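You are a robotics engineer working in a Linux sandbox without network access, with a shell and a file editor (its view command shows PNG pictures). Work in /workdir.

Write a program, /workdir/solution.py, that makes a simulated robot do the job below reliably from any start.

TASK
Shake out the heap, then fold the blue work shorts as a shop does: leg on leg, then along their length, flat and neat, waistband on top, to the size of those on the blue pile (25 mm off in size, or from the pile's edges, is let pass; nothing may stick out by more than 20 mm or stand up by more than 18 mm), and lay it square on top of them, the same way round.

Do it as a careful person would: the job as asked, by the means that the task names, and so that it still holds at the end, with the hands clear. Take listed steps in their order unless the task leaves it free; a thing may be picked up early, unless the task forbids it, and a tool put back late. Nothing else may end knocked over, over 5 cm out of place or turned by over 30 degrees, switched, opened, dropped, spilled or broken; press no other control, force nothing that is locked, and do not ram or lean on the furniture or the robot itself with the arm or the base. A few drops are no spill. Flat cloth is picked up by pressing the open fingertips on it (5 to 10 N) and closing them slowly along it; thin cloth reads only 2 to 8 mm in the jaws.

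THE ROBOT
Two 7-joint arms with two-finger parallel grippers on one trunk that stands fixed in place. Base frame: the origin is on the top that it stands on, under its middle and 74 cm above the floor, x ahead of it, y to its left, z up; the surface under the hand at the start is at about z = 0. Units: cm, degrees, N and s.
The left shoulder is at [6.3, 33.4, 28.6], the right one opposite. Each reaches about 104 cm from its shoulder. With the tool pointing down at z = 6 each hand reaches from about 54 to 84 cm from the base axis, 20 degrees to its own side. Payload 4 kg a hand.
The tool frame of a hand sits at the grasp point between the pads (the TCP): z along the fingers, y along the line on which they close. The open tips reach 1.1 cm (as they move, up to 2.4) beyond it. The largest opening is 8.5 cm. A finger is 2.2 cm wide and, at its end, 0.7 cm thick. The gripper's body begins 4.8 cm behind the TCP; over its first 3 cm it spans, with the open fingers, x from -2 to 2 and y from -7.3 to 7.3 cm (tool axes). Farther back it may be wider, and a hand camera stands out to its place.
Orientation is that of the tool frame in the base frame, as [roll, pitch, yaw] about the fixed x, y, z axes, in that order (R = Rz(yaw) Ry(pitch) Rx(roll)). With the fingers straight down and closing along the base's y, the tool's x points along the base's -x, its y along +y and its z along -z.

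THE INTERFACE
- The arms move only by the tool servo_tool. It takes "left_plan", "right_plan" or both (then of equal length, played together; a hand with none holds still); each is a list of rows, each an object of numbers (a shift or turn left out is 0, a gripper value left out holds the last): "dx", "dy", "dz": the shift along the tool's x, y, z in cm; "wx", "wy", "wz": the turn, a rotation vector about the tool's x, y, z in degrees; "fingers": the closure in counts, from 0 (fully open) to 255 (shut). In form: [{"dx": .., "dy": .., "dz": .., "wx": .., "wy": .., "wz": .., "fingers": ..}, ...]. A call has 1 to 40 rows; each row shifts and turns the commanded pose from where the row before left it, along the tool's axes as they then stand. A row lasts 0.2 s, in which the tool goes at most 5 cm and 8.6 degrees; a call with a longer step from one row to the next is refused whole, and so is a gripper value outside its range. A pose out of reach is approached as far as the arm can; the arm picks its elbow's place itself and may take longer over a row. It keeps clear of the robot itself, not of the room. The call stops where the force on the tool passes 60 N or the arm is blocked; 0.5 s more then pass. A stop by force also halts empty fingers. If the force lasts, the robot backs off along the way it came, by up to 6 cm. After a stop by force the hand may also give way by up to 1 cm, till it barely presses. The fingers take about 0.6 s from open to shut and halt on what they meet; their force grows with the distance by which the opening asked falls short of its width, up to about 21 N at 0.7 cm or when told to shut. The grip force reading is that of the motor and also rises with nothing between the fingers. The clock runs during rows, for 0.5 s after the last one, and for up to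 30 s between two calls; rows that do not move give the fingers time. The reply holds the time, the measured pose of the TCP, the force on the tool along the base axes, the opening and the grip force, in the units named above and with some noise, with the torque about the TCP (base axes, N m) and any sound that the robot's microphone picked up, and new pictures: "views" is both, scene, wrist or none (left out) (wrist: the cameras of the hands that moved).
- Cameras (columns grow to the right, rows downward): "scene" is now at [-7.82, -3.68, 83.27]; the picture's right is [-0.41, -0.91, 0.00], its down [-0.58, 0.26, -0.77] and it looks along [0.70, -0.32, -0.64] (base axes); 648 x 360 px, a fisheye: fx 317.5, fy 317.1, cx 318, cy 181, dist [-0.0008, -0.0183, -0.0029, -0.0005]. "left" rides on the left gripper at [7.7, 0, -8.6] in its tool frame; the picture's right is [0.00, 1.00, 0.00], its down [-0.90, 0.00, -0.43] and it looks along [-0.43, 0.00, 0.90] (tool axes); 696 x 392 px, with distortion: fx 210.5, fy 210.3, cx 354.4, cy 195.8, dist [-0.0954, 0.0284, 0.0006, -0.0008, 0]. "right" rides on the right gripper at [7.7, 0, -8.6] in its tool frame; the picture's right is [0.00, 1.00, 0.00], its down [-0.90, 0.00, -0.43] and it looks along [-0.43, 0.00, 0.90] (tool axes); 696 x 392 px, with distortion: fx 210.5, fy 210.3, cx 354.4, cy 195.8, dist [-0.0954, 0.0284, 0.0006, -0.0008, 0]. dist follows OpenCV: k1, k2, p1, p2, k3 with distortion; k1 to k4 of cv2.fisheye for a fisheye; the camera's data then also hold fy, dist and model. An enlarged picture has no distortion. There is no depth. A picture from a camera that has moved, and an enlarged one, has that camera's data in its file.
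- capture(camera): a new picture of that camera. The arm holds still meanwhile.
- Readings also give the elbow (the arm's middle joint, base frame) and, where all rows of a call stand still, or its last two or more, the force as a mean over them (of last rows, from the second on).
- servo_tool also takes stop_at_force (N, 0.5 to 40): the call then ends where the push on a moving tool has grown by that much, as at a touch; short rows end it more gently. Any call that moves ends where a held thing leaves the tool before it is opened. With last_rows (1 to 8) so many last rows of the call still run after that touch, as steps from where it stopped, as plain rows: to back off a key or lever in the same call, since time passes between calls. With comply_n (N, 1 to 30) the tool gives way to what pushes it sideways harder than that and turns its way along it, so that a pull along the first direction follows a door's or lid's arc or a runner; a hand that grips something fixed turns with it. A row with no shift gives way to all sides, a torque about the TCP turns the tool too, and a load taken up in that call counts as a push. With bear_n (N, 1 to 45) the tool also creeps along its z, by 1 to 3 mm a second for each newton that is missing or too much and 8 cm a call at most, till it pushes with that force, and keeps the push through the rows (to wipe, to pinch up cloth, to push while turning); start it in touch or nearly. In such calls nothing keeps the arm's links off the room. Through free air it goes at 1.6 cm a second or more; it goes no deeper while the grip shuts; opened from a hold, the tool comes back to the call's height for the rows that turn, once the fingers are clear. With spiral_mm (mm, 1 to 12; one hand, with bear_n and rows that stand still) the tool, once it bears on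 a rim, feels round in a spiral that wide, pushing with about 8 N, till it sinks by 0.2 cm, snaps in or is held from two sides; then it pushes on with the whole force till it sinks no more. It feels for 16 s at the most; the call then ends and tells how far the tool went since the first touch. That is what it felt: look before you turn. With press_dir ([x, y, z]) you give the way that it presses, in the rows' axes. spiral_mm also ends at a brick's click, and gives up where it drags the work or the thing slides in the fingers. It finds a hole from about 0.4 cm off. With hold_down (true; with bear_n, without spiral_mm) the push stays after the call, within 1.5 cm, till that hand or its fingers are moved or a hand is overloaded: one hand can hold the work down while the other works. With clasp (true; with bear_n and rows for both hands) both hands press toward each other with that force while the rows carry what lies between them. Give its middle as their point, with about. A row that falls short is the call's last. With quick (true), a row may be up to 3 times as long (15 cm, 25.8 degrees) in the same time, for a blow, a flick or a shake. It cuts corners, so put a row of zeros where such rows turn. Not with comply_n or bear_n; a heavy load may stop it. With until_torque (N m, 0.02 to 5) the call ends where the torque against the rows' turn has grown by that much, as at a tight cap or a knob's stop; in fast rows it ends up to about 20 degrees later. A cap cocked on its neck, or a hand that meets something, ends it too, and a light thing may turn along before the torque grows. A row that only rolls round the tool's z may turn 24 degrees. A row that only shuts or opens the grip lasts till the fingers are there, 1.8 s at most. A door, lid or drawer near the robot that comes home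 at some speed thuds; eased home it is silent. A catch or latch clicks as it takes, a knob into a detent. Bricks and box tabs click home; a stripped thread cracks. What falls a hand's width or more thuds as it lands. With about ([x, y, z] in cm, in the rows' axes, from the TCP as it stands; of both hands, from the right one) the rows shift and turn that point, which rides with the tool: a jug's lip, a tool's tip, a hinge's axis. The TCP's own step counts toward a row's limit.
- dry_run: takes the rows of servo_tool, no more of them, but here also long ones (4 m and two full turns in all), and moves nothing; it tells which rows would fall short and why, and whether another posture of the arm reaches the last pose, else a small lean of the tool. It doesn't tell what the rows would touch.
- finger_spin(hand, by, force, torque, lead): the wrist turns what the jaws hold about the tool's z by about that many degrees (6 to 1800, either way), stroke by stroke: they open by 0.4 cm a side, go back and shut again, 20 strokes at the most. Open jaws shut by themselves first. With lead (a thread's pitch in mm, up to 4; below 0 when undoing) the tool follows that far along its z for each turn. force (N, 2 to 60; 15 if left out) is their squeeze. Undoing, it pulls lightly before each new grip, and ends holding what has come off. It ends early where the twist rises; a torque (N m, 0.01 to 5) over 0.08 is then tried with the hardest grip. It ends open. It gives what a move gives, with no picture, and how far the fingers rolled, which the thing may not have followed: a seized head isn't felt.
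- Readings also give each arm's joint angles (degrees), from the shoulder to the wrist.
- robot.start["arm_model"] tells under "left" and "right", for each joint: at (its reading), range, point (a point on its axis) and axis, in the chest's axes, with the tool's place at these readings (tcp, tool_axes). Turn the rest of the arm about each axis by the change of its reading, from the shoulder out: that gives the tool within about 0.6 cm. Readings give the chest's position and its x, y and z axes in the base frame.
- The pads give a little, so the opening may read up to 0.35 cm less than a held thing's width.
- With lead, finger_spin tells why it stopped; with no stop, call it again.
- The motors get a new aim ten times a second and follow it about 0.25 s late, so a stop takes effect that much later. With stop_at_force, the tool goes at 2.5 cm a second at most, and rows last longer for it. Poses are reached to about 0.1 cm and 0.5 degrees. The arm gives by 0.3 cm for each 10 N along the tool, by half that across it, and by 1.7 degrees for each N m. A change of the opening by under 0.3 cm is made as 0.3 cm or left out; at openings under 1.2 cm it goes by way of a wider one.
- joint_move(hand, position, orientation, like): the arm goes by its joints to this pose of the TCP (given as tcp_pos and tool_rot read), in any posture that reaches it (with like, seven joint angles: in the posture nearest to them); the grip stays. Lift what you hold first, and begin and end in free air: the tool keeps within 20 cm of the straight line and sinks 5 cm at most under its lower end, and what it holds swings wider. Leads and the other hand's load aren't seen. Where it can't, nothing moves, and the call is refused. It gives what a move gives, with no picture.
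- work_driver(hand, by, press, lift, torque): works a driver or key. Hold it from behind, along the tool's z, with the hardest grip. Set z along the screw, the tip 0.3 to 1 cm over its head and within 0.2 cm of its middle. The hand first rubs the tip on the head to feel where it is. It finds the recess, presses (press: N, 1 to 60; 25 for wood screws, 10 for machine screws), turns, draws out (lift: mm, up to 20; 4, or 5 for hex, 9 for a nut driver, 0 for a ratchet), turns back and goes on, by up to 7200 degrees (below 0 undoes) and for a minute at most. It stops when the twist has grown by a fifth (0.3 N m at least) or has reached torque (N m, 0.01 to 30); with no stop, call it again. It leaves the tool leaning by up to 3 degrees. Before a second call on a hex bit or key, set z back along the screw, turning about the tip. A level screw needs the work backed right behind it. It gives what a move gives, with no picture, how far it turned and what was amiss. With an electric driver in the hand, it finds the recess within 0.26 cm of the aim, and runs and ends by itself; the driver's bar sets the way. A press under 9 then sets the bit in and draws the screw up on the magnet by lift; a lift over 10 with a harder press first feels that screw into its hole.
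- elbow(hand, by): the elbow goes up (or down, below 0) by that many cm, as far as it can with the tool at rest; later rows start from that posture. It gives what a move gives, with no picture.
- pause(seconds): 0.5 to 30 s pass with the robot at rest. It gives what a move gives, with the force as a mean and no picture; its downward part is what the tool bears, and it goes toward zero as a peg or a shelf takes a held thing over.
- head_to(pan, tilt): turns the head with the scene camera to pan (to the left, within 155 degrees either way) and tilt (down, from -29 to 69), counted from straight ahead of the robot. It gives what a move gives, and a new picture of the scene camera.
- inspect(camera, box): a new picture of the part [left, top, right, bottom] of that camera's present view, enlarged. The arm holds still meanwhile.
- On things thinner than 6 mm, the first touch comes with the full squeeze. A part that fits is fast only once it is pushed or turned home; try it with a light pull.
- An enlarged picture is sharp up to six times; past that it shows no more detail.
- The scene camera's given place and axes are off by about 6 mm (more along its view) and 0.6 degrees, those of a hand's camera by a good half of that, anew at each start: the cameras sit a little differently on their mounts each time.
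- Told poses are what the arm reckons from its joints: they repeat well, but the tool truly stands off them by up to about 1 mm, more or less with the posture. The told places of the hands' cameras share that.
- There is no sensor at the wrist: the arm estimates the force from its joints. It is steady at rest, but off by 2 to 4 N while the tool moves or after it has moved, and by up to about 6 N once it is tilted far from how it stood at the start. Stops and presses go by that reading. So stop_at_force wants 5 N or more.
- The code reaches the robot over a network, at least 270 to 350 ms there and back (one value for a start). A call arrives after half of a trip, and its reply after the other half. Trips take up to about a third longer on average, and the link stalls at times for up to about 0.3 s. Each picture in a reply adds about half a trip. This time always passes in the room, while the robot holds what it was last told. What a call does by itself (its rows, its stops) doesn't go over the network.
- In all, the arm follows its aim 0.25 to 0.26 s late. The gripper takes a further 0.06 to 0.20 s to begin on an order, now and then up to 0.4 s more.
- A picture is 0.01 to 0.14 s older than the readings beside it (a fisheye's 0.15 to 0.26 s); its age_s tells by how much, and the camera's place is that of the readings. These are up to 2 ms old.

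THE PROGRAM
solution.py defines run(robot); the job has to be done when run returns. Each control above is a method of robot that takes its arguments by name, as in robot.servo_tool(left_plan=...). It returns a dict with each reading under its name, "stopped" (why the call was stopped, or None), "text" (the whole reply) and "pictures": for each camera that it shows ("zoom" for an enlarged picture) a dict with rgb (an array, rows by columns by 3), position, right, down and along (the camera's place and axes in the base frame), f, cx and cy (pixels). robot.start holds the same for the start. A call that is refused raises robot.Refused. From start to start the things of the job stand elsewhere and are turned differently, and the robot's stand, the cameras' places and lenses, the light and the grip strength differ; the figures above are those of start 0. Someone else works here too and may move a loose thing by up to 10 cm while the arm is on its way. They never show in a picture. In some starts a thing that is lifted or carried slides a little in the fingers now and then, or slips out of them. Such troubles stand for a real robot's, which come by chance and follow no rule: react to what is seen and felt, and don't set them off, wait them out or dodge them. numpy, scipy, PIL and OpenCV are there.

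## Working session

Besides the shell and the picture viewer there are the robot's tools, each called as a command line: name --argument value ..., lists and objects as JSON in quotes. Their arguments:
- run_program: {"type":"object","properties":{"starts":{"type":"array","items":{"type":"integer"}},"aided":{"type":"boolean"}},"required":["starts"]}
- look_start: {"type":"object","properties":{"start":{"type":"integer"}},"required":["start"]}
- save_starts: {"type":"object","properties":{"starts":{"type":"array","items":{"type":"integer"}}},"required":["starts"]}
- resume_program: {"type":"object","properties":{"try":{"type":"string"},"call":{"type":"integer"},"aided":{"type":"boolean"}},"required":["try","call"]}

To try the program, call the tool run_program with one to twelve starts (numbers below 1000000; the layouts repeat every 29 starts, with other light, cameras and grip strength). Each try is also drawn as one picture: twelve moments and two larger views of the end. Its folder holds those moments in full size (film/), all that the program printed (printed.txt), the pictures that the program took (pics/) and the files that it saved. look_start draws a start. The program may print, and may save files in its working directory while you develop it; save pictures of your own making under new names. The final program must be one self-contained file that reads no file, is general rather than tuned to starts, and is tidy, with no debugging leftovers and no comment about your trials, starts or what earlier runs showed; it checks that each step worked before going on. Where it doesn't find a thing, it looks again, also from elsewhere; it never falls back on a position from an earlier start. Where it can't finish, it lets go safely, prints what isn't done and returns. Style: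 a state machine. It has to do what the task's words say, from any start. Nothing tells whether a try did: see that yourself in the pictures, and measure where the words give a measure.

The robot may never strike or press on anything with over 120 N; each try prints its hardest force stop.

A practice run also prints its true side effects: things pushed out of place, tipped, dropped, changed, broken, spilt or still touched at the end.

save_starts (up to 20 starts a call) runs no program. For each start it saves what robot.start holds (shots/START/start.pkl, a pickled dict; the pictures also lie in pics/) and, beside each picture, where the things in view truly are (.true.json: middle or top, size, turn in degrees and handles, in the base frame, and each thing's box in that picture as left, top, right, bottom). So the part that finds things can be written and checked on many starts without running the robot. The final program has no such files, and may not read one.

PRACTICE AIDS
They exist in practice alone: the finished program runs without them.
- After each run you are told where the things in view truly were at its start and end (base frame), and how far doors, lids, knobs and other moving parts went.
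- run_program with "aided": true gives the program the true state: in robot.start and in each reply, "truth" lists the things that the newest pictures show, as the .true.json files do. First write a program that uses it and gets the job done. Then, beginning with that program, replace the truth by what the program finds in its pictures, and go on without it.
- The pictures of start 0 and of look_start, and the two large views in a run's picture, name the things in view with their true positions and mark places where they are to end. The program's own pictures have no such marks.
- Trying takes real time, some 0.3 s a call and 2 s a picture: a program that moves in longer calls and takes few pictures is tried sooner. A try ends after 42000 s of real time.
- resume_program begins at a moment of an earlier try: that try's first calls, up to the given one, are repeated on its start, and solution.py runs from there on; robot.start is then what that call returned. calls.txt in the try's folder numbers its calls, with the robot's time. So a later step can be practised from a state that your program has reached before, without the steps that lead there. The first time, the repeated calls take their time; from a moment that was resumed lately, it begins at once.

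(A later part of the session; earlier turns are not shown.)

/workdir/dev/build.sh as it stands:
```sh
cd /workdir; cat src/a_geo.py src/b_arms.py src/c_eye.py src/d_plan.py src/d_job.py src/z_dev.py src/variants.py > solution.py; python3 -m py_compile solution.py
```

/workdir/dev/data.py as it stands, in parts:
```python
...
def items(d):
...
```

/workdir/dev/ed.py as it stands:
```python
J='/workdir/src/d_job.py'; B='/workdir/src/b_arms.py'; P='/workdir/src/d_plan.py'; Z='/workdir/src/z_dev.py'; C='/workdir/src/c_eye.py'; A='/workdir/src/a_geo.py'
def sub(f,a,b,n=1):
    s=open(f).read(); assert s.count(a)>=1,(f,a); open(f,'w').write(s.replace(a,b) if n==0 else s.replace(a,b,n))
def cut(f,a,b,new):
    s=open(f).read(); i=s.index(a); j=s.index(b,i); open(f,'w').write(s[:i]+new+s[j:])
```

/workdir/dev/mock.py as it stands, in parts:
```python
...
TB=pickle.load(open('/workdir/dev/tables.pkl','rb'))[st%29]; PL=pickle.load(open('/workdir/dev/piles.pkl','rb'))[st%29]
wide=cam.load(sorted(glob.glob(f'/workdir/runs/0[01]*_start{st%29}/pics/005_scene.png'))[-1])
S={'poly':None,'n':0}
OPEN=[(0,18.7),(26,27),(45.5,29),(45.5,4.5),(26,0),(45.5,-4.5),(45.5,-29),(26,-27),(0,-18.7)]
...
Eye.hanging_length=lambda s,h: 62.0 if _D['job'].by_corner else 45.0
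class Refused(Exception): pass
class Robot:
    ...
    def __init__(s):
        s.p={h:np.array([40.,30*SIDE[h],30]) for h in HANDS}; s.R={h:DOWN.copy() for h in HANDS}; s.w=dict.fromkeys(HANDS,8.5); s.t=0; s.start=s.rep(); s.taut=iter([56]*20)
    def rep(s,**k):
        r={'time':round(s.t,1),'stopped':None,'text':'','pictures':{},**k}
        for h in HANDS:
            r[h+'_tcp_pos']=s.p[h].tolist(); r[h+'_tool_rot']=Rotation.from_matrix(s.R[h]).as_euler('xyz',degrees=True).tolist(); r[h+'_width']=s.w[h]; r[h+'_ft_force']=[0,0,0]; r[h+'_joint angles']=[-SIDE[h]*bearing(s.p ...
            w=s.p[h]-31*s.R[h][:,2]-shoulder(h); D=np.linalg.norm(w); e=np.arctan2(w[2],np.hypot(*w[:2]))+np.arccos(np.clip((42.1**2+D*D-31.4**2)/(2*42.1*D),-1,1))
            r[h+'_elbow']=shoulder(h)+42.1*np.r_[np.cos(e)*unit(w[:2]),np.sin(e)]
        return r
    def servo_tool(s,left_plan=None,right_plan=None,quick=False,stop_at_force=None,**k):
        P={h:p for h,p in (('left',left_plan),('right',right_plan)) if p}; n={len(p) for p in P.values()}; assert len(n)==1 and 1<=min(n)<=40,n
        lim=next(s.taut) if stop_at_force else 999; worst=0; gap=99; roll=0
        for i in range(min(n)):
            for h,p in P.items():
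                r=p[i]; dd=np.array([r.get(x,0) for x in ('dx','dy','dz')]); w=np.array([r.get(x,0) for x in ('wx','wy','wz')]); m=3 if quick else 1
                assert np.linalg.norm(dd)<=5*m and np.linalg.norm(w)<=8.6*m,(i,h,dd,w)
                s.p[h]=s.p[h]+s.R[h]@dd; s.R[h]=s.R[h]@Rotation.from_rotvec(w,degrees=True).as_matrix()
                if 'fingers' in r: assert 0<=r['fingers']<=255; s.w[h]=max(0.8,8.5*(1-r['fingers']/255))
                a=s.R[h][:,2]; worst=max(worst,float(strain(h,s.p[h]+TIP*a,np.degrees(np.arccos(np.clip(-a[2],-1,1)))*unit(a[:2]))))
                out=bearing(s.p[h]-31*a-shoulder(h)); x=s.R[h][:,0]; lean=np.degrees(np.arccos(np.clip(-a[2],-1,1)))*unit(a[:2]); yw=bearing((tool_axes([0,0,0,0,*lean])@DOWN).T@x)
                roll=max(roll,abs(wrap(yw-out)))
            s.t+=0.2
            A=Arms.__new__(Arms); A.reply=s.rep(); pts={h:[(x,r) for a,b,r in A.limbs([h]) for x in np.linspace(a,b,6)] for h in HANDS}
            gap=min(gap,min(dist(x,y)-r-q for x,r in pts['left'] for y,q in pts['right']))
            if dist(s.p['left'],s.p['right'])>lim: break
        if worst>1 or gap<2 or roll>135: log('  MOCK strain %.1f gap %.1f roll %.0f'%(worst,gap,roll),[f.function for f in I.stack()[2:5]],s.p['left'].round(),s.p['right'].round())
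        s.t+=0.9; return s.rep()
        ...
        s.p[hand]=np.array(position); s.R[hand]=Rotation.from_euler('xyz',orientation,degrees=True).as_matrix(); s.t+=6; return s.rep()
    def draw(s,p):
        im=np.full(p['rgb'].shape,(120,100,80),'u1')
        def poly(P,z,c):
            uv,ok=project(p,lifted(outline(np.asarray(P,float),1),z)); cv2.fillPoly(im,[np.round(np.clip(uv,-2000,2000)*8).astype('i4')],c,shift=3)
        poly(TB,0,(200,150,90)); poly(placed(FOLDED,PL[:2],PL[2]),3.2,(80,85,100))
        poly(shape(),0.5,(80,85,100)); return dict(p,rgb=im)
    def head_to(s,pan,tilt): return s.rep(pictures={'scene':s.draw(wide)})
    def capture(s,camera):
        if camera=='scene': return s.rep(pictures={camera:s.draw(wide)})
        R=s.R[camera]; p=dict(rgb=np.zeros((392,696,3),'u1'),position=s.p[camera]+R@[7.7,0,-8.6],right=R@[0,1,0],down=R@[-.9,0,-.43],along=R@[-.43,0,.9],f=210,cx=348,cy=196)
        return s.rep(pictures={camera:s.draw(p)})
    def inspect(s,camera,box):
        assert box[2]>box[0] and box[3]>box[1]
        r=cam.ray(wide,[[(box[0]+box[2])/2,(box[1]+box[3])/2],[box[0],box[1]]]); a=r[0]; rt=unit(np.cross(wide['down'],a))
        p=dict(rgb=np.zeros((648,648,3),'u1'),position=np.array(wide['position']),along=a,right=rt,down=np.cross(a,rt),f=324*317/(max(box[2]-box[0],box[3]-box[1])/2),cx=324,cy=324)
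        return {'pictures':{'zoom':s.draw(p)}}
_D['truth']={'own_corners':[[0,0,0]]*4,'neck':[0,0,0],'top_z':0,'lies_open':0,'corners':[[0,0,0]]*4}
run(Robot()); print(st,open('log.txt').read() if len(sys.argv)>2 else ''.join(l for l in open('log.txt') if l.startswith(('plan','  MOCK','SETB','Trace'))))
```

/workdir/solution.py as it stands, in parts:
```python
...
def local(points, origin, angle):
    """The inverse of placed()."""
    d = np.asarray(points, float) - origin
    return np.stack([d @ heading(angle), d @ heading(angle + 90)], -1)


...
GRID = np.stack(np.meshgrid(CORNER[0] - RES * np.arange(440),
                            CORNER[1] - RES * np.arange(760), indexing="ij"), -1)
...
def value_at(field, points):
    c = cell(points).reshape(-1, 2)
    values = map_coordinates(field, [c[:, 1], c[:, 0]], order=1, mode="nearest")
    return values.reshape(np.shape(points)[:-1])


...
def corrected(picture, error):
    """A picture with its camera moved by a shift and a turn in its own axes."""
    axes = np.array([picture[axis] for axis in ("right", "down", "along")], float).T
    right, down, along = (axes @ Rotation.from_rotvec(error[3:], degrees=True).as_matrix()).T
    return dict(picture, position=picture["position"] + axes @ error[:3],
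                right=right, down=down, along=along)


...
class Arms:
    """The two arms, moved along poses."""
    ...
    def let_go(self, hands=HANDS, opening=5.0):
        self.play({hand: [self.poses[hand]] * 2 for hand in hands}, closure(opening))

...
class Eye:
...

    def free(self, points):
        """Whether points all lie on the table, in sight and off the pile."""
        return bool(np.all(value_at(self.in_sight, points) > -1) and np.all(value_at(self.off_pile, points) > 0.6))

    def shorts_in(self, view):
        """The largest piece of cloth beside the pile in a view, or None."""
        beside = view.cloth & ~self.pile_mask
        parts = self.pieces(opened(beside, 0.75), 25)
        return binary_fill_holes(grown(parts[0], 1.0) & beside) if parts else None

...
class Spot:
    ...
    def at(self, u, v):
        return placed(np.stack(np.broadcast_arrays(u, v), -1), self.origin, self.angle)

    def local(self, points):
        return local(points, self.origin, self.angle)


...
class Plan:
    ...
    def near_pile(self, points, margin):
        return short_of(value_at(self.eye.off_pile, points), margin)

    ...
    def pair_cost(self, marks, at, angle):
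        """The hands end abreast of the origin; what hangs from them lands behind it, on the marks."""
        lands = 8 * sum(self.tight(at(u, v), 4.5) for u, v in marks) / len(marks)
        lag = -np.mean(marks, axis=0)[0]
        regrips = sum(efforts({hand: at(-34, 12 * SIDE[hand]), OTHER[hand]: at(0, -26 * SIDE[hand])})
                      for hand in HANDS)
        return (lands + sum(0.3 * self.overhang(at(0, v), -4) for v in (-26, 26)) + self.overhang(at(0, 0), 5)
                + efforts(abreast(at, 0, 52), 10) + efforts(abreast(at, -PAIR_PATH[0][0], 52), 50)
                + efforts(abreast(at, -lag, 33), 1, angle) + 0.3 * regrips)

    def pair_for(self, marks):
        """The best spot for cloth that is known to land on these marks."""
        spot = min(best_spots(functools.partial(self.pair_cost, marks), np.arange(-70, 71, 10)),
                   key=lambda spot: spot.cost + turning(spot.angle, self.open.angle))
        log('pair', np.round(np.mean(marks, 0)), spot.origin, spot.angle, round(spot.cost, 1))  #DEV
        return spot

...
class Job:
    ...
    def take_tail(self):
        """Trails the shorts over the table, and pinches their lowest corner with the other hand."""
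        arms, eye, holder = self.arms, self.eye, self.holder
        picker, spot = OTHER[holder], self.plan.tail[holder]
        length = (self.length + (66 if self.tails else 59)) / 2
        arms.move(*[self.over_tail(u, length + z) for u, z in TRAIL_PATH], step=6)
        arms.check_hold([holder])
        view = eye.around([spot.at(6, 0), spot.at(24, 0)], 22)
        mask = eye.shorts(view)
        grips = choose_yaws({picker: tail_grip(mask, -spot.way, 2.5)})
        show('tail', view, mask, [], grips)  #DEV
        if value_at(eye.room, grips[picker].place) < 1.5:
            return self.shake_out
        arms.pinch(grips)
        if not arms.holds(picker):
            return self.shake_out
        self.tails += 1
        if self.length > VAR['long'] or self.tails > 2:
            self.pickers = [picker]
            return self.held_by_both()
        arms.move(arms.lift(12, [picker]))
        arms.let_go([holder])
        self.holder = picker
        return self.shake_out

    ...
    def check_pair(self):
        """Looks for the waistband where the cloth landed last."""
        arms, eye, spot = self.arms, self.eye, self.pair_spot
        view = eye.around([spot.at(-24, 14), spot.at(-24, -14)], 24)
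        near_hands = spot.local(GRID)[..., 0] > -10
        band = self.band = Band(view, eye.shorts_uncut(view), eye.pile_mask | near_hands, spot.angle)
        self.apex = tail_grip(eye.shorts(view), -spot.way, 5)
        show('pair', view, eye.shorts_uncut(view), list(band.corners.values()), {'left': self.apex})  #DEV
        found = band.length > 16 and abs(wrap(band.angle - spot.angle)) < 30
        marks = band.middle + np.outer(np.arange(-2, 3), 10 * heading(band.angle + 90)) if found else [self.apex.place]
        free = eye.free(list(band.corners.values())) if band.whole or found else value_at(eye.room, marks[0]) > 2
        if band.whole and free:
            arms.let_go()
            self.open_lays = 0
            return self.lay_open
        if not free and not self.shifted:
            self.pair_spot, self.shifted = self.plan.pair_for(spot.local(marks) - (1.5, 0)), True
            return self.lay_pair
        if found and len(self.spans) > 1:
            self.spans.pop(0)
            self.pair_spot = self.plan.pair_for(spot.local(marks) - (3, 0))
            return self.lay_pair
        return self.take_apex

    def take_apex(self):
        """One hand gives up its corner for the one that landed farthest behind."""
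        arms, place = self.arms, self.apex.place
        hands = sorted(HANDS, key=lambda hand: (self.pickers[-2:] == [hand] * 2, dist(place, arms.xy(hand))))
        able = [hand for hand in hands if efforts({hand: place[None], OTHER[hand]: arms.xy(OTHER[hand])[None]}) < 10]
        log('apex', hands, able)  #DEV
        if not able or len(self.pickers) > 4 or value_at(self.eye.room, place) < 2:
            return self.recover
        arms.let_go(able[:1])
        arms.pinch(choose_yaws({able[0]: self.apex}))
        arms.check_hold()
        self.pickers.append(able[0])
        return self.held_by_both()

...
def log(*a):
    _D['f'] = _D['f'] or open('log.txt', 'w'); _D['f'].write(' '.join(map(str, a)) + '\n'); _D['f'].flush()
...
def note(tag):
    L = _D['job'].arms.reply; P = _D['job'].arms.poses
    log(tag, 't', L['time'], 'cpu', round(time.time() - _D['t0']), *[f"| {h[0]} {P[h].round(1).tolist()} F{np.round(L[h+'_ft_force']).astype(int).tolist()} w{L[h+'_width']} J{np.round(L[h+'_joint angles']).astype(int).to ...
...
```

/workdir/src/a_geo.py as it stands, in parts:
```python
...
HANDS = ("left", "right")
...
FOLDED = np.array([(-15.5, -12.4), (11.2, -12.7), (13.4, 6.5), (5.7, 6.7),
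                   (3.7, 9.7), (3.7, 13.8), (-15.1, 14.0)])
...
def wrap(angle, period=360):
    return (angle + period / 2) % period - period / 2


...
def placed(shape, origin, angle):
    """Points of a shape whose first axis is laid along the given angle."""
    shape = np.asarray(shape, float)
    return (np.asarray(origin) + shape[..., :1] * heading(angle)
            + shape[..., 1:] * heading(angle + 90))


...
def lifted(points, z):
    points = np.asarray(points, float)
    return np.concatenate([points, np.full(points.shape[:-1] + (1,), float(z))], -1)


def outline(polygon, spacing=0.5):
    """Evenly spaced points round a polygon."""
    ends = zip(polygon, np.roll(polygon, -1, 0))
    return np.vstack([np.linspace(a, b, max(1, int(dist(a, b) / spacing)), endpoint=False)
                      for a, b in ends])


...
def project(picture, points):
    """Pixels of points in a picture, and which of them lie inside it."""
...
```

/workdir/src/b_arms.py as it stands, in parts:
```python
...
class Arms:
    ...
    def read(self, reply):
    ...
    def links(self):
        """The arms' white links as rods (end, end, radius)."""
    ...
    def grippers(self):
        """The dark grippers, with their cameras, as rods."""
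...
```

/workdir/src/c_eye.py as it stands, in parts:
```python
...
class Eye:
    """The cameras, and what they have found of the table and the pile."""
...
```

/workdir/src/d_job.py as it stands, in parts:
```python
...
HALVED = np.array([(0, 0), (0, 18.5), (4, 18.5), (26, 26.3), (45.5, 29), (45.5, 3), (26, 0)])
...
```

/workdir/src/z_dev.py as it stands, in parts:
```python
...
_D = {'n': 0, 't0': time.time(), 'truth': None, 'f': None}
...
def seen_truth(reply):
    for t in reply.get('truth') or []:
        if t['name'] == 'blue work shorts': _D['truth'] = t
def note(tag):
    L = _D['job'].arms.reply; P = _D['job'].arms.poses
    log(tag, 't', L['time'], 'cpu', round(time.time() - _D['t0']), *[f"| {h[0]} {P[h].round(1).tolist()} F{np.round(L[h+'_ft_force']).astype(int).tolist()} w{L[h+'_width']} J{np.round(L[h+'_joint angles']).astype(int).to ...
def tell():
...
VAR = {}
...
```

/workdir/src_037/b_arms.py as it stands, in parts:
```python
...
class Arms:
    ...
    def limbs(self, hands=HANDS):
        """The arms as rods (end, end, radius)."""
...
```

```bash
cd /workdir && cat > /tmp/e4.py <<'EOF'
exec(open('/workdir/dev/ed.py').read())
sub(Z,"        if t['name'] == 'blue work shorts': _D['truth'] = t\n","""        if t['name'] == 'blue work shorts': _D['truth'] = t
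        if t['name'].startswith('folded') and t['centre'][2] > 1.8 and _D['job'].eye.pile:
            a = _D['job'].eye.pile[1]; _D['pile'] = np.array(t['centre'][:2]), a + wrap(t['yaw'] - a, 180)
""")
EOF
python3 /tmp/e4.py
cat > dev/fake.py <<'EOF'

# ---- drawn stand-ins for the cloth
import inspect as I
OPEN=[(0,18.7),(26,27),(44.5,29),(44.5,3.3),(27,2),(26,0),(27,-2),(44.5,-3.3),(44.5,-29),(26,-27),(0,-18.7)]
NARROW=[(u,v*0.4 if abs(v)<4 else v) for u,v in OPEN]
_F={'done':0}
def shape(pile):
    names=('take_heap','take_tail','check_pair','check_open','close_gap','check_halved','look_round','lay_on_pile','pat_flat','lay_open','lay_halved','recover','check_done','shake_out')
    who=[f.function for f in I.stack(0) if f.function in names][0]; job=_D['job']
    P=lambda s,sp: placed(s,sp.origin,sp.angle)
    if who=='take_tail': return P([(12,0),(20,6),(45,8),(45,-8),(20,-6)],job.plan.tail[job.holder]),None,0.5
    if who=='check_pair':
        if len(job.pickers)<2: return P([(-34,12*(-1)**_D['st']),(0,26),(0,-26)],job.pair_spot),None,0.5
        if len(job.spans)==3 and _D['st']%3==0: return P([(-30,5),(-24,14),(0,26),(0,-26),(-30,-18.5)],job.pair_spot),P([(-25.7,4),(-25.7,-18)],job.pair_spot),0.5
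        return P([(-31,18.5),(0,26),(0,-26),(-31,-18.5)],job.pair_spot),P([(-26.7,18),(-26.7,-18)],job.pair_spot),0.5
    if who in('check_open','close_gap'): return P(OPEN if who=='check_open' else NARROW,job.plan.open),P([(4.3,19),(4.3,-19)],job.plan.open),0.5
    if who=='check_halved': return P(HALVED,job.plan.halved),P([(4.3,0),(4.3,18)],job.plan.halved),0.5
    if who=='check_done':
        _F['done']+=1
        return placed(FOLDED,*pile),P([(4.3,0),(4.3,18)],job.goal) if _F['done']>2 or not VAR.get('redo') else None,4.2
    if who in ('lay_on_pile','pat_flat','shake_out'): return placed(FOLDED,*pile),None,3.2
    return placed([(-48,-9),(-28,-9),(-26,10),(-48,8)],pile[0],round(pile[1]/45)*45),None,0.5
def drawn(p,table,pile):
    im=np.full(p['rgb'].shape,(120,100,80),'u1')
    def poly(P,z,c):
        uv,ok=project(p,lifted(outline(np.asarray(P,float),1),z)); cv2.fillPoly(im,[np.round(np.clip(uv,-2000,2000)*8).astype('i4')],c,cv2.LINE_AA,shift=3)
    poly(table,0,(200,150,90)); poly(placed(FOLDED,*pile),3.2,(80,85,100))
    s,seam,z=shape(pile); poly(s,z,(80,85,100))
    if seam is not None:
        uv,_=project(p,lifted(np.linspace(*seam,20),z)); cv2.polylines(im,[np.round(uv*8).astype('i4')],False,(56,60,70),2,cv2.LINE_AA,3)
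    return dict(p,rgb=im)
Eye.hanging_length=lambda s,v,h: 62.0 if _D['job'].tails or _D['st']%2 else 45.0
EOF
python3 - <<'EOF'
s=open('/workdir/dev/mock.py').read()
i=s.index("S={'poly'"); j=s.index("class Refused")
s=s[:i]+"exec(open('/workdir/dev/fake.py').read()); _D['st']=st\n"+s[j:]
i=s.index("    def draw(s,p):"); j=s.index("    def head_to")
s=s[:i]+"    def draw(s,p): return drawn(p,TB,(np.array(PL[:2]),PL[2]))\n    def elbow(s,hand,by): return s.rep()\n"+s[j:]
s=s.replace("A.limbs([h])","A.links()[4*k:4*k+4]+A.grippers()[3*k:3*k+3]").replace("for x in np.linspace(a,b,6)] for h in HANDS}","for x in np.linspace(a,b,6)] for k,h in enumerate(HANDS)}")
s=s.replace("""        return s.rep(pictures={camera:s.draw(p)})
""","""        s.hp=p; return s.rep(pictures={camera:s.draw(p)})
""").replace("""        assert box[2]>box[0] and box[3]>box[1]
""","""        assert box[2]>box[0] and box[3]>box[1]
        if camera!='scene': return {'pictures':{'zoom':s.draw(dict(s.hp,rgb=np.zeros((784,1392,3),'u1'),f=420,cx=696,cy=392))}}
""").replace("s.taut=iter([56]*20)","s.taut=iter([56]*40)").replace("'SETB','Trace'","'SETB','Trace','NOTE','pair ','apex'")
open('/workdir/dev/mock.py','w').write(s)
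EOF
sh dev/build.sh; time python3 dev/mock.py 3 v | cut -c1-170 | grep -v '^   T'
```

```text
The shorts lie folded on the pile.
3 VAR {'limit': 420, 'quit': 1, 'long': 51, 'wsweep': 1.5, 'hstretch': 0.8, 'hfit': 0.14, 'hseam': 2.2, 'fopen': 5.2, 'finset': 2.5, 'fback': 1.5, 'fsweep': 0.0, 'pat': 0
== look_round
calib 0 [0. 0. 0. 0. 0. 0.]
pile 0.054 [61.6 25.5] 93.0
plan left ([29.0, -12.0], 70.0, 1.2) ([34.0, 2.0], -50.0, 1.6) ([76.0, -16.0], 0.0, 0.0) ([29.0, 9.0], -45.0, 1.6) ([22.0, -8.0], -45.0, 0.5)
== take_heap
heap right [66.75 -4.75] area 350 t 18.5 cpu 7 | l [40.0,56.0,26.0,0.0,0.0,-0.0] F[0,0,0] w8.5 J[-34,0,0,0,0,0,0] | r [40.0,-56.0,26.0,0.0,0.0,0.0] F[0,0,0] w8.5 J[-34,0,
pinch t 24.9 cpu 7 | l [40.0,56.0,26.0,0.0,0.0,-0.0] F[0,0,0] w8.5 J[-34,0,0,0,0,0,0] | r [66.8,-4.8,0.8,24.9,0.0,-0.0] F[0,0,0] w0.8 J[25,0,0,0,0,0,0]
== shake_out
pile 0.042 [61.8 25.5] 92.9
hang L 62.0 t 30.5 cpu 8 | l [40.0,56.0,26.0,-0.0,0.0,-0.0] F[0,0,0] w8.5 J[-34,0,0,0,0,0,0] | r [33.5,1.5,79.0,37.2,35.5,44.6] F[0,0,0] w0.8 J[51,0,0,0,0,0,0]
== take_tail
show tail t 34.4 cpu 8 | l [40.0,56.0,26.0,-0.0,0.0,-0.0] F[0,0,0] w8.5 J[-34,0,0,0,0,0,0] | r [68.9,-40.6,33.5,37.2,6.9,-0.8] F[0,0,0] w0.8 J[-7,0,0,0,0,0,0]
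pinch t 41.2 cpu 9 | l [43.2,-9.9,0.5,-51.8,0.0,0.0] F[0,0,0] w0.8 J[49,0,0,0,0,0,0] | r [68.9,-40.6,33.5,37.2,6.9,-0.8] F[0,0,0] w0.8 J[-7,0,0,0,0,0,0]
== lay_pair
span 54.0
== check_pair
band 0.0
show pair t 53.7 cpu 10 | l [75.5,9.5,11.0,-0.0,7.6,-2.6] F[0,0,0] w0.8 J[19,0,0,0,0,0,0] | r [75.5,-42.5,11.0,0.0,3.0,-0.4] F[0,0,0] w0.8 J[-8,0,0,0,0,0,0]
== take_apex
apex ['right', 'left'] ['right']
pinch t 60.6 cpu 10 | l [75.5,9.5,11.0,-0.0,7.6,-2.6] F[0,0,0] w0.8 J[19,0,0,0,0,0,0] | r [44.4,-27.8,0.5,11.4,0.0,-0.0] F[0,0,0] w0.8 J[8,0,0,0,0,0,0]
== lay_pair
span 54.0
== check_pair
band 24.4
  width 25.3 turns [29. 66.] off -2 cornered False whole False
show pair t 72.9 cpu 11 | l [75.5,9.5,11.0,-0.0,7.6,-2.6] F[0,0,0] w0.8 J[19,0,0,0,0,0,0] | r [75.5,-42.5,11.0,-0.0,3.0,-0.4] F[0,0,0] w0.8 J[-8,0,0,0,0,0,0]
pair [-32.  -6.] [71.  13.5] -10.0 0.0
== lay_pair
span 46.0
== check_pair
band 35.2
  width 36.8 turns [68. 69.] off -0 cornered True whole True
show pair t 84.8 cpu 12 | l [74.8,35.2,11.0,-10.0,1.0,0.0] F[0,0,0] w0.8 J[-2,0,0,0,0,0,0] | r [67.2,-8.2,11.0,-10.0,-0.0,-0.0] F[0,0,0] w0.8 J[22,0,0,0,0,0,0]
== lay_open
pinch t 92.3 cpu 12 | l [46.2,34.7,0.5,79.8,0.0,-0.0] F[0,0,0] w0.8 J[-2,0,0,0,0,0,0] | r [40.3,2.2,0.5,79.8,0.0,-0.0] F[0,0,0] w0.8 J[46,0,0,0,0,0,0]
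whang t 98.1 cpu 12 | l [73.9,-12.6,53.0,45.0,44.8,-30.1] F[0,0,0] w0.8 J[34,0,0,0,0,0,0] | r [50.6,-35.9,53.0,45.0,15.0,-1.0] F[0,0,0] w0.8 J[-4,0,0,0,0,0,0]
== check_open
band 35.7
  width 37.3 turns [66. 65.] off -1 cornered True whole True
show open t 106.8 cpu 13 | l [40.0,56.0,26.0,0.0,0.0,-0.0] F[0,0,0] w4.0 J[-34,0,0,0,0,0,0] | r [40.0,-56.0,26.0,0.0,0.0,-0.0] F[0,0,0] w4.0 J[-34,0,0,0,0,0,0]
NOTE ends 0.2 [44.5, 44.25]
NOTE gap 6.5 at 41.3 0.2
== close_gap
pinch t 113.0 cpu 13 | l [40.0,56.0,26.0,0.0,0.0,-0.0] F[0,0,0] w4.0 J[-34,0,0,0,0,0,0] | r [56.9,-18.9,0.5,-45.8,0.0,-0.0] F[0,0,0] w3.2 J[15,0,0,0,0,0,0]
show gap t 115.3 cpu 14 | l [40.0,56.0,26.0,0.0,0.0,-0.0] F[0,0,0] w4.0 J[-34,0,0,0,0,0,0] | r [40.0,-56.0,26.0,-0.0,-0.0,0.0] F[0,0,0] w3.9000000000000004 J[-34,0,0,0,0,
NOTE gap 3.0 at 41.3 0.2
== lay_halved
pinch t 121.5 cpu 14 | l [30.7,7.6,0.5,-45.8,0.0,0.0] F[0,0,0] w0.8 J[46,0,0,0,0,0,0] | r [58.3,-20.4,0.5,-45.8,0.0,-0.0] F[0,0,0] w0.8 J[14,0,0,0,0,0,0]
hhang t 125.9 cpu 14 | l [39.4,7.1,38.0,-45.4,-0.0,-0.0] F[0,0,0] w0.8 J[38,0,0,0,0,0,0] | r [67.7,-21.2,38.0,-45.4,10.8,2.1] F[0,0,0] w0.8 J[11,0,0,0,0,0,0]
== check_halved
NOTE halved 0.021 [21.6 -7.5] -45.1 area 1068 seam [0.285 4.22  4.38 ]
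show halved t 134.0 cpu 14 | l [40.0,56.0,26.0,0.0,0.0,-0.0] F[0,0,0] w3.5 J[-34,0,0,0,0,0,0] | r [40.0,-56.0,26.0,-0.0,-0.0,-0.0] F[0,0,0] w3.5 J[-34,0,0,0,0,0,0]
pile 0.025 [61.8 25.5] 93.0
== lay_on_pile
fold [26.   0.2] [44.2 28.1] 0.064
pinch t 140.8 cpu 15 | l [57.8,-10.3,0.9,41.3,-0.0,0.0] F[0,0,0] w0.8 J[40,0,0,0,0,0,0] | r [41.9,-23.8,0.9,41.3,0.0,-0.0] F[0,0,0] w0.8 J[14,0,0,0,0,0,0]
fhang t 146.2 cpu 15 | l [38.6,35.4,37.0,89.3,-0.0,0.0] F[0,0,0] w0.8 J[-4,0,0,0,0,0,0] | r [38.0,14.4,37.0,89.3,0.6,0.8] F[0,0,0] w0.8 J[56,0,0,0,0,0,0]
show placed t 154.5 cpu 15 | l [40.0,56.0,26.0,0.0,0.0,-0.0] F[0,0,0] w3.5 J[-34,0,0,0,0,0,0] | r [40.0,-56.0,26.0,0.0,0.0,-0.0] F[0,0,0] w3.5 J[-34,0,0,0,0,0,0]
FINAL placed own [[-22.2, 63.1], [-22.2, 63.1], [-22.2, 63.1], [-22.2, 63.1], [-22.2, 63.1]] z [0, 0, 0, 0] top 0 quad [[-22.2, 63.1], [-22.2, 63.1], [-22.2, 63.1], [-22.
== pat_flat
PAT [(25.1, 23), (25.1, 4)] 0
PAT [(25.1, 14)] 0
PAT [(12, 25), (13, 3.5)] 0
PAT [(2.5, 15)] 0
PAT [(2.5, 3)] 0
== check_done
NOTE done [-15.5 -12.4] [13.1 14.1] seam [0.281 4.38  4.38 ]
show done t 177.3 cpu 17 | l [40.0,56.0,26.0,0.0,0.0,-0.0] F[0,0,0] w8.5 J[-34,0,0,0,0,0,0] | r [40.0,-56.0,26.0,0.0,0.0,-0.0] F[0,0,0] w3.5 J[-34,0,0,0,0,0,0]
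show final t 177.3 cpu 17 | l [40.0,56.0,26.0,0.0,0.0,-0.0] F[0,0,0] w8.5 J[-34,0,0,0,0,0,0] | r [40.0,-56.0,26.0,0.0,0.0,-0.0] F[0,0,0] w3.5 J[-34,0,0,0,0,0,0]
FINAL final own [[-22.2, 63.1], [-22.2, 63.1], [-22.2, 63.1], [-22.2, 63.1], [-22.2, 63.1]] z [0, 0, 0, 0] top 0 quad [[-22.2, 63.1], [-22.2, 63.1], [-22.2, 63.1], [-22.2

real	0m18.052s
user	0m17.157s
sys	0m1.105s
```

```bash
cd /workdir && cat > /tmp/e5.py <<'EOF'
exec(open('/workdir/dev/ed.py').read())
cut(J,"        found = band.length > 16","        return self.take_apex",'''        found = band.length > 16 and abs(wrap(band.angle - spot.angle)) < 30
        if band.whole:
            marks = spot.local(np.linspace(*band.corners.values(), 5))
        elif found:
            marks = np.c_[np.full(5, spot.local(band.middle)[0]), np.linspace(-19, 19, 5)]
        else:
            marks = spot.local([self.apex.place])
        free = eye.free(spot.at(*marks.T), 0.6 if len(marks) > 1 else 2)
        if band.whole and free:
            arms.let_go()
            self.open_lays = 0
            return self.lay_open
        if not free and not self.shifted:
            self.pair_spot, self.shifted = self.plan.pair_for(marks), True
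            return self.lay_pair
        if found and len(self.spans) > 1:
            self.spans.pop(0)
            self.pair_spot = self.plan.pair_for(marks - (3, 0))
            return self.lay_pair
''')
cut(C,"    def free(self","    def shorts_in",'''    def free(self, points, margin):
        """Whether points all lie on the table, in sight and off the pile."""
        return bool(np.all(value_at(self.in_sight, points) > margin - 1.5)
                    and np.all(value_at(self.off_pile, points) > margin))

''')
sub(J,"or value_at(self.eye.room, place) < 2:","or not self.eye.free(place, 2):")
sub(J,"        if value_at(eye.room, grips[picker].place) < 1.5:","        if not eye.free(grips[picker].place, 2):")
sub(P,"        lag = -np.mean(marks, axis=0)[0]\n","        lands += 0.08 * sum(self.near_pile(at(-18, v), 0) for v in (-18, 0, 18))\n        lag = -np.mean(marks, axis=0)[0]\n")
EOF
python3 /tmp/e5.py; sh dev/build.sh
cat > dev/hybrid.py <<'EOF'

# ---- real arms, lifted off the table; drawn cloth
def _up(z): return z + 11 * np.clip(1 - z / 40, 0, 1)
def _down(z): return z if z >= 40 else (z - 11) / (1 - 11 / 40)
_rows, _read = Arms.rows, Arms.read
def _on(): return _D.get('job') is not None and _D['job'].plan is not None
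def rows(s, hand, poses, fingers):
    return _rows(s, hand, [np.r_[p[:2], _up(p[2]), p[3:]] for p in poses] if _on() else poses, fingers)
def read(s, reply):
    _read(s, reply)
    if _on():
        for h in HANDS: s.poses[h][2] = _down(s.poses[h][2])
    return reply
Arms.rows, Arms.read = rows, read
Arms.width = lambda s, h: 0.6
class Hybrid:
    def __init__(s, r): s.r = r; s.start = r.start; s.Refused = r.Refused
    def __getattr__(s, k): return getattr(s.r, k)
    def servo_tool(s, bear_n=None, stop_at_force=None, **k):
        rep = s.r.servo_tool(**k)
        J = np.array([rep[h + '_joint angles'] for h in HANDS])
        if abs(J[:, 2]).max() > 55 or abs(J[:, 6]).max() > 150 or abs(J[:, 4]).max() > 80: log('JOINTS', rep['time'], J.round().astype(int).tolist())
        return rep
    def fake(s, rep):
        if _on():
            e = _D['job'].eye; T = cv2.convexHull(GRID[e.table].astype('f4'))[:, 0]
            rep = dict(rep, pictures={k: (drawn(corrected(p, e.error), T, _D.setdefault('p0', e.pile)) | {a: p[a] for a in ('position', 'right', 'down', 'along')} if p['position'][2] > 70 else drawn(p, T, _D.setdefault('p0', e.pile))) for k, p in rep['pictures'].items()})
            e.tone = 20 / 280
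        return rep
    def capture(s, **k): return s.fake(s.r.capture(**k))
    def inspect(s, **k): return s.fake(s.r.inspect(**k))
side_look = lambda job, tag: note(tag)
top_look = lambda *a: None
final_look = lambda *a: None
_run2 = run
def run(robot):
    _D['st'] = int(os.getcwd().split('start')[-1]); _run2(Hybrid(robot))
EOF
cat dev/fake.py dev/hybrid.py >> solution.py; echo "VARIANTS['*']=dict(BASE,limit=330,quit=0)" >> solution.py; python3 -m py_compile solution.py
```

```text
(no output)
```

run_program --starts '[19,25,9,22,12,20,0,1,2,4,6,7]' --aided true

```text
start 19: the program ran to its end; ended at 264 s after 112 calls; force stops 0; side effects: none; picture: runs/038_start19/film.png
truly, at the start (base frame, cm): blue work shorts middle [63.7, 39.5, 3.2], its own corners (two of the hem, then the upper outer ends) [[57.6, 38.1, 0.1], [67.5, 33.0, 0.1], [67.4, 30.1, 2.6], [54.7, 34.9, 0.5]], the middle of its top edge [69.9, 33.6, 4.5], 20% lying open; folded blue work shorts middle [28.7, 59.5, 2.4], turned 135.0 degrees; folded blue work shorts middle [30.0, 61.0, 0.8], turned 132.0 degrees
truly, at the end (base frame, cm): blue work shorts middle [63.7, 39.5, 3.2], its own corners (two of the hem, then the upper outer ends) [[57.6, 38.1, 0.1], [67.5, 33.0, 0.1], [67.4, 30.1, 2.6], [54.7, 34.9, 0.5]], the middle of its top edge [69.9, 33.6, 4.5], 20% lying open; folded blue work shorts middle [28.7, 59.5, 2.4], turned 135.0 degrees; folded blue work shorts middle [30.0, 61.0, 0.8], turned 132.0 degrees
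Setback: an arm can't get where it should
Setback: it found no way there; nothing moved
Setback: an arm can't get where it should
Setback: an arm can't get where it should
Setback: an arm can't get where it should
Setback: an arm can't get where it should
Setback: an arm can't get where it should
Setback: an arm can't get where it should
Setback: an arm can't get where it should
Setback: an arm can't get where it should
Setback: an arm can't get where it should
Setback: an arm can't get where it should
Not done: the shorts aren't folded

start 25: the program ran to its end; ended at 289 s after 131 calls; force stops 0; side effects: none; picture: runs/038_start25/film.png
truly, at the start (base frame, cm): blue work shorts middle [61.3, 30.6, 3.2], its own corners (two of the hem, then the upper outer ends) [[55.2, 31.4, 0.1], [62.6, 23.1, 0.1], [61.5, 20.5, 2.6], [51.3, 29.4, 0.5]], the middle of its top edge [65.1, 22.9, 4.5], 20% lying open; folded blue work shorts middle [28.9, 52.7, 2.4], turned 150.0 degrees; folded blue work shorts middle [30.5, 53.8, 0.8], turned 147.0 degrees
truly, at the end (base frame, cm): blue work shorts middle [61.3, 30.6, 3.2], its own corners (two of the hem, then the upper outer ends) [[55.2, 31.4, 0.1], [62.6, 23.1, 0.1], [61.5, 20.5, 2.6], [51.3, 29.4, 0.5]], the middle of its top edge [65.1, 22.9, 4.5], 20% lying open; folded blue work shorts middle [28.9, 52.7, 2.4], turned 150.0 degrees; folded blue work shorts middle [30.5, 53.8, 0.8], turned 147.0 degrees
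Setback: an arm can't get where it should
Setback: an arm can't get where it should
Setback: an arm can't get where it should
Setback: an arm can't get where it should
Setback: an arm can't get where it should
Setback: an arm can't get where it should
Setback: an arm can't get where it should
Setback: an arm can't get where it should
Setback: an arm can't get where it should
Setback: an arm can't get where it should
Setback: an arm can't get where it should
Setback: an arm can't get where it should
Setback: it found no way there; nothing moved
Setback: it found no way there; nothing moved
Setback: it found no way there; nothing moved
Not done: the shorts aren't folded

start 9: the program ran to its end; ended at 263 s after 84 calls; force stops 0; side effects: none; picture: runs/038_start9/film.png
truly, at the start (base frame, cm): blue work shorts middle [47.7, -53.5, 3.2], its own corners (two of the hem, then the upper outer ends) [[46.8, -47.3, 0.1], [40.9, -56.7, 0.1], [38.1, -56.4, 2.6], [43.8, -44.2, 0.5]], the middle of its top edge [41.4, -59.2, 4.5], 20% lying open
truly, at the end (base frame, cm): blue work shorts middle [47.7, -53.5, 3.2], its own corners (two of the hem, then the upper outer ends) [[46.8, -47.3, 0.1], [40.9, -56.7, 0.1], [38.1, -56.4, 2.6], [43.8, -44.2, 0.5]], the middle of its top edge [41.4, -59.2, 4.5], 20% lying open
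The shorts lie folded on the pile.

start 22: the program ran to its end; ended at 264 s after 89 calls; force stops 0; side effects: none; picture: runs/038_start22/film.png
truly, at the start (base frame, cm): blue work shorts middle [42.6, -49.4, 3.2], its own corners (two of the hem, then the upper outer ends) [[43.1, -43.2, 0.1], [35.2, -51.0, 0.1], [32.5, -50.1, 2.6], [40.9, -39.5, 0.5]], the middle of its top edge [35.1, -53.6, 4.5], 19% lying open; folded blue work shorts middle [69.7, -15.8, 2.4], turned 60.0 degrees
truly, at the end (base frame, cm): blue work shorts middle [42.6, -49.4, 3.2], its own corners (two of the hem, then the upper outer ends) [[43.1, -43.2, 0.1], [35.2, -51.0, 0.1], [32.5, -50.1, 2.6], [40.9, -39.5, 0.5]], the middle of its top edge [35.1, -53.6, 4.5], 19% lying open
The shorts lie folded on the pile.

start 12: the program ran to its end; ended at 357 s after 119 calls; force stops 0; side effects: none; picture: runs/038_start12/film.png
truly, at the start (base frame, cm): blue work shorts middle [38.2, -41.3, 3.2], its own corners (two of the hem, then the upper outer ends) [[36.8, -35.2, 0.1], [31.6, -45.0, 0.1], [28.8, -44.9, 2.6], [33.7, -32.3, 0.5]], the middle of its top edge [32.2, -47.5, 4.5], 20% lying open; folded blue work shorts middle [61.8, -6.7, 2.4], turned 43.0 degrees; folded blue work shorts middle [63.1, -8.2, 0.8], turned 40.0 degrees
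truly, at the end (base frame, cm): blue work shorts middle [38.2, -41.3, 3.2], its own corners (two of the hem, then the upper outer ends) [[36.8, -35.2, 0.1], [31.6, -45.0, 0.1], [28.8, -44.9, 2.6], [33.7, -32.3, 0.5]], the middle of its top edge [32.2, -47.5, 4.5], 20% lying open
Setback: an arm can't get where it should
Not done: the shorts aren't folded

start 20: the program ran to its end; ended at 415 s after 147 calls; force stops 0; side effects: none; picture: runs/038_start20/film.png
truly, at the start (base frame, cm): blue work shorts middle [33.4, -51.7, 3.2], its own corners (two of the hem, then the upper outer ends) [[32.0, -45.6, 0.1], [26.8, -55.5, 0.1], [24.0, -55.4, 2.6], [28.8, -42.7, 0.5]], the middle of its top edge [27.4, -57.9, 4.5], 19% lying open; folded blue work shorts middle [58.6, -15.7, 2.4], turned 47.0 degrees; folded blue work shorts middle [60.2, -16.8, 0.8], turned 44.0 degrees
truly, at the end (base frame, cm): blue work shorts middle [33.4, -51.7, 3.2], its own corners (two of the hem, then the upper outer ends) [[32.0, -45.6, 0.1], [26.8, -55.5, 0.1], [24.0, -55.4, 2.6], [28.8, -42.7, 0.5]], the middle of its top edge [27.4, -57.9, 4.5], 19% lying open
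Setback: an arm can't get where it should
The shorts lie folded on the pile.

start 0: the program ran to its end; ended at 297 s after 98 calls; force stops 0; side effects: none; picture: runs/038_start0/film.png
truly, at the start (base frame, cm): blue work shorts middle [46.5, -47.0, 3.2], its own corners (two of the hem, then the upper outer ends) [[45.5, -40.8, 0.1], [39.6, -50.2, 0.1], [36.8, -49.9, 2.6], [42.6, -37.7, 0.5]], the middle of its top edge [40.1, -52.7, 4.5], 19% lying open; folded blue work shorts middle [67.9, -14.3, 2.4], turned 57.0 degrees; folded blue work shorts middle [69.0, -15.6, 0.8], turned 54.0 degrees
truly, at the end (base frame, cm): blue work shorts middle [46.5, -47.0, 3.2], its own corners (two of the hem, then the upper outer ends) [[45.5, -40.8, 0.1], [39.6, -50.2, 0.1], [36.8, -49.9, 2.6], [42.6, -37.7, 0.5]], the middle of its top edge [40.1, -52.7, 4.5], 19% lying open
The shorts lie folded on the pile.

start 1: the program ran to its end; ended at 234 s after 77 calls; force stops 0; side effects: none; picture: runs/038_start1/film.png
truly, at the start (base frame, cm): blue work shorts middle [51.6, -17.5, 3.2], its own corners (two of the hem, then the upper outer ends) [[47.2, -13.1, 0.1], [48.0, -24.2, 0.1], [45.5, -25.6, 2.6], [43.0, -12.3, 0.5]], the middle of its top edge [49.8, -25.9, 4.5], 20% lying open; folded blue work shorts middle [50.1, 20.1, 2.4], turned 105.0 degrees; folded blue work shorts middle [52.0, 19.7, 0.8], turned 102.0 degrees
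truly, at the end (base frame, cm): blue work shorts middle [51.6, -17.5, 3.2], its own corners (two of the hem, then the upper outer ends) [[47.2, -13.1, 0.1], [48.0, -24.2, 0.1], [45.5, -25.6, 2.6], [43.0, -12.3, 0.5]], the middle of its top edge [49.8, -25.9, 4.5], 20% lying open
The shorts lie folded on the pile.

start 2: the program ran to its end; ended at 266 s after 89 calls; force stops 0; side effects: none; picture: runs/038_start2/film.png
truly, at the start (base frame, cm): blue work shorts middle [60.0, -19.2, 3.2], its own corners (two of the hem, then the upper outer ends) [[54.3, -16.6, 0.1], [58.9, -26.7, 0.1], [57.1, -28.9, 2.6], [50.1, -17.3, 0.5]], the middle of its top edge [61.2, -27.7, 4.5], 19% lying open; folded blue work shorts middle [57.2, 22.9, 2.4], turned 102.0 degrees; folded blue work shorts middle [58.9, 22.6, 0.8], turned 100.0 degrees
truly, at the end (base frame, cm): blue work shorts middle [60.0, -19.2, 3.2], its own corners (two of the hem, then the upper outer ends) [[54.3, -16.6, 0.1], [58.9, -26.7, 0.1], [57.1, -28.9, 2.6], [50.1, -17.3, 0.5]], the middle of its top edge [61.2, -27.7, 4.5], 19% lying open
The shorts lie folded on the pile.

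start 4: the program ran to its end; ended at 274 s after 87 calls; force stops 0; side effects: none; picture: runs/038_start4/film.png
truly, at the start (base frame, cm): blue work shorts middle [67.2, -17.1, 3.2], its own corners (two of the hem, then the upper outer ends) [[61.6, -14.3, 0.1], [65.9, -24.6, 0.1], [64.1, -26.7, 2.6], [57.3, -15.0, 0.5]], the middle of its top edge [68.3, -25.6, 4.5], 19% lying open; folded blue work shorts middle [53.0, 17.5, 2.4], turned 92.0 degrees; folded blue work shorts middle [54.9, 17.8, 0.8], turned 89.0 degrees
truly, at the end (base frame, cm): blue work shorts middle [67.2, -17.1, 3.2], its own corners (two of the hem, then the upper outer ends) [[61.6, -14.3, 0.1], [65.9, -24.6, 0.1], [64.1, -26.7, 2.6], [57.3, -15.0, 0.5]], the middle of its top edge [68.3, -25.6, 4.5], 19% lying open
The shorts lie folded on the pile.

start 6: the program ran to its end; ended at 294 s after 94 calls; force stops 0; side effects: none; picture: runs/038_start6/film.png
truly, at the start (base frame, cm): blue work shorts middle [67.2, -19.8, 3.2], its own corners (two of the hem, then the upper outer ends) [[61.5, -17.3, 0.1], [66.4, -27.3, 0.1], [64.7, -29.6, 2.6], [57.3, -18.2, 0.5]], the middle of its top edge [68.8, -28.2, 4.5], 19% lying open; folded blue work shorts middle [54.7, 18.7, 2.4], turned 93.0 degrees; folded blue work shorts middle [56.6, 18.9, 0.8], turned 90.0 degrees
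truly, at the end (base frame, cm): blue work shorts middle [67.2, -19.8, 3.2], its own corners (two of the hem, then the upper outer ends) [[61.5, -17.3, 0.1], [66.4, -27.3, 0.1], [64.7, -29.6, 2.6], [57.3, -18.2, 0.5]], the middle of its top edge [68.8, -28.2, 4.5], 19% lying open
The shorts lie folded on the pile.

start 7: the program ran to its end; ended at 233 s after 77 calls; force stops 0; side effects: none; picture: runs/038_start7/film.png
truly, at the start (base frame, cm): blue work shorts middle [70.1, -16.7, 3.2], its own corners (two of the hem, then the upper outer ends) [[65.7, -12.3, 0.1], [66.5, -23.4, 0.1], [64.0, -24.8, 2.6], [61.5, -11.5, 0.5]], the middle of its top edge [68.3, -25.2, 4.5], 19% lying open; folded blue work shorts middle [55.9, 19.2, 2.4], turned 93.0 degrees; folded blue work shorts middle [57.8, 19.3, 0.8], turned 91.0 degrees
truly, at the end (base frame, cm): blue work shorts middle [70.1, -16.7, 3.2], its own corners (two of the hem, then the upper outer ends) [[65.7, -12.3, 0.1], [66.5, -23.4, 0.1], [64.0, -24.8, 2.6], [61.5, -11.5, 0.5]], the middle of its top edge [68.3, -25.2, 4.5], 19% lying open
The shorts lie folded on the pile.
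```

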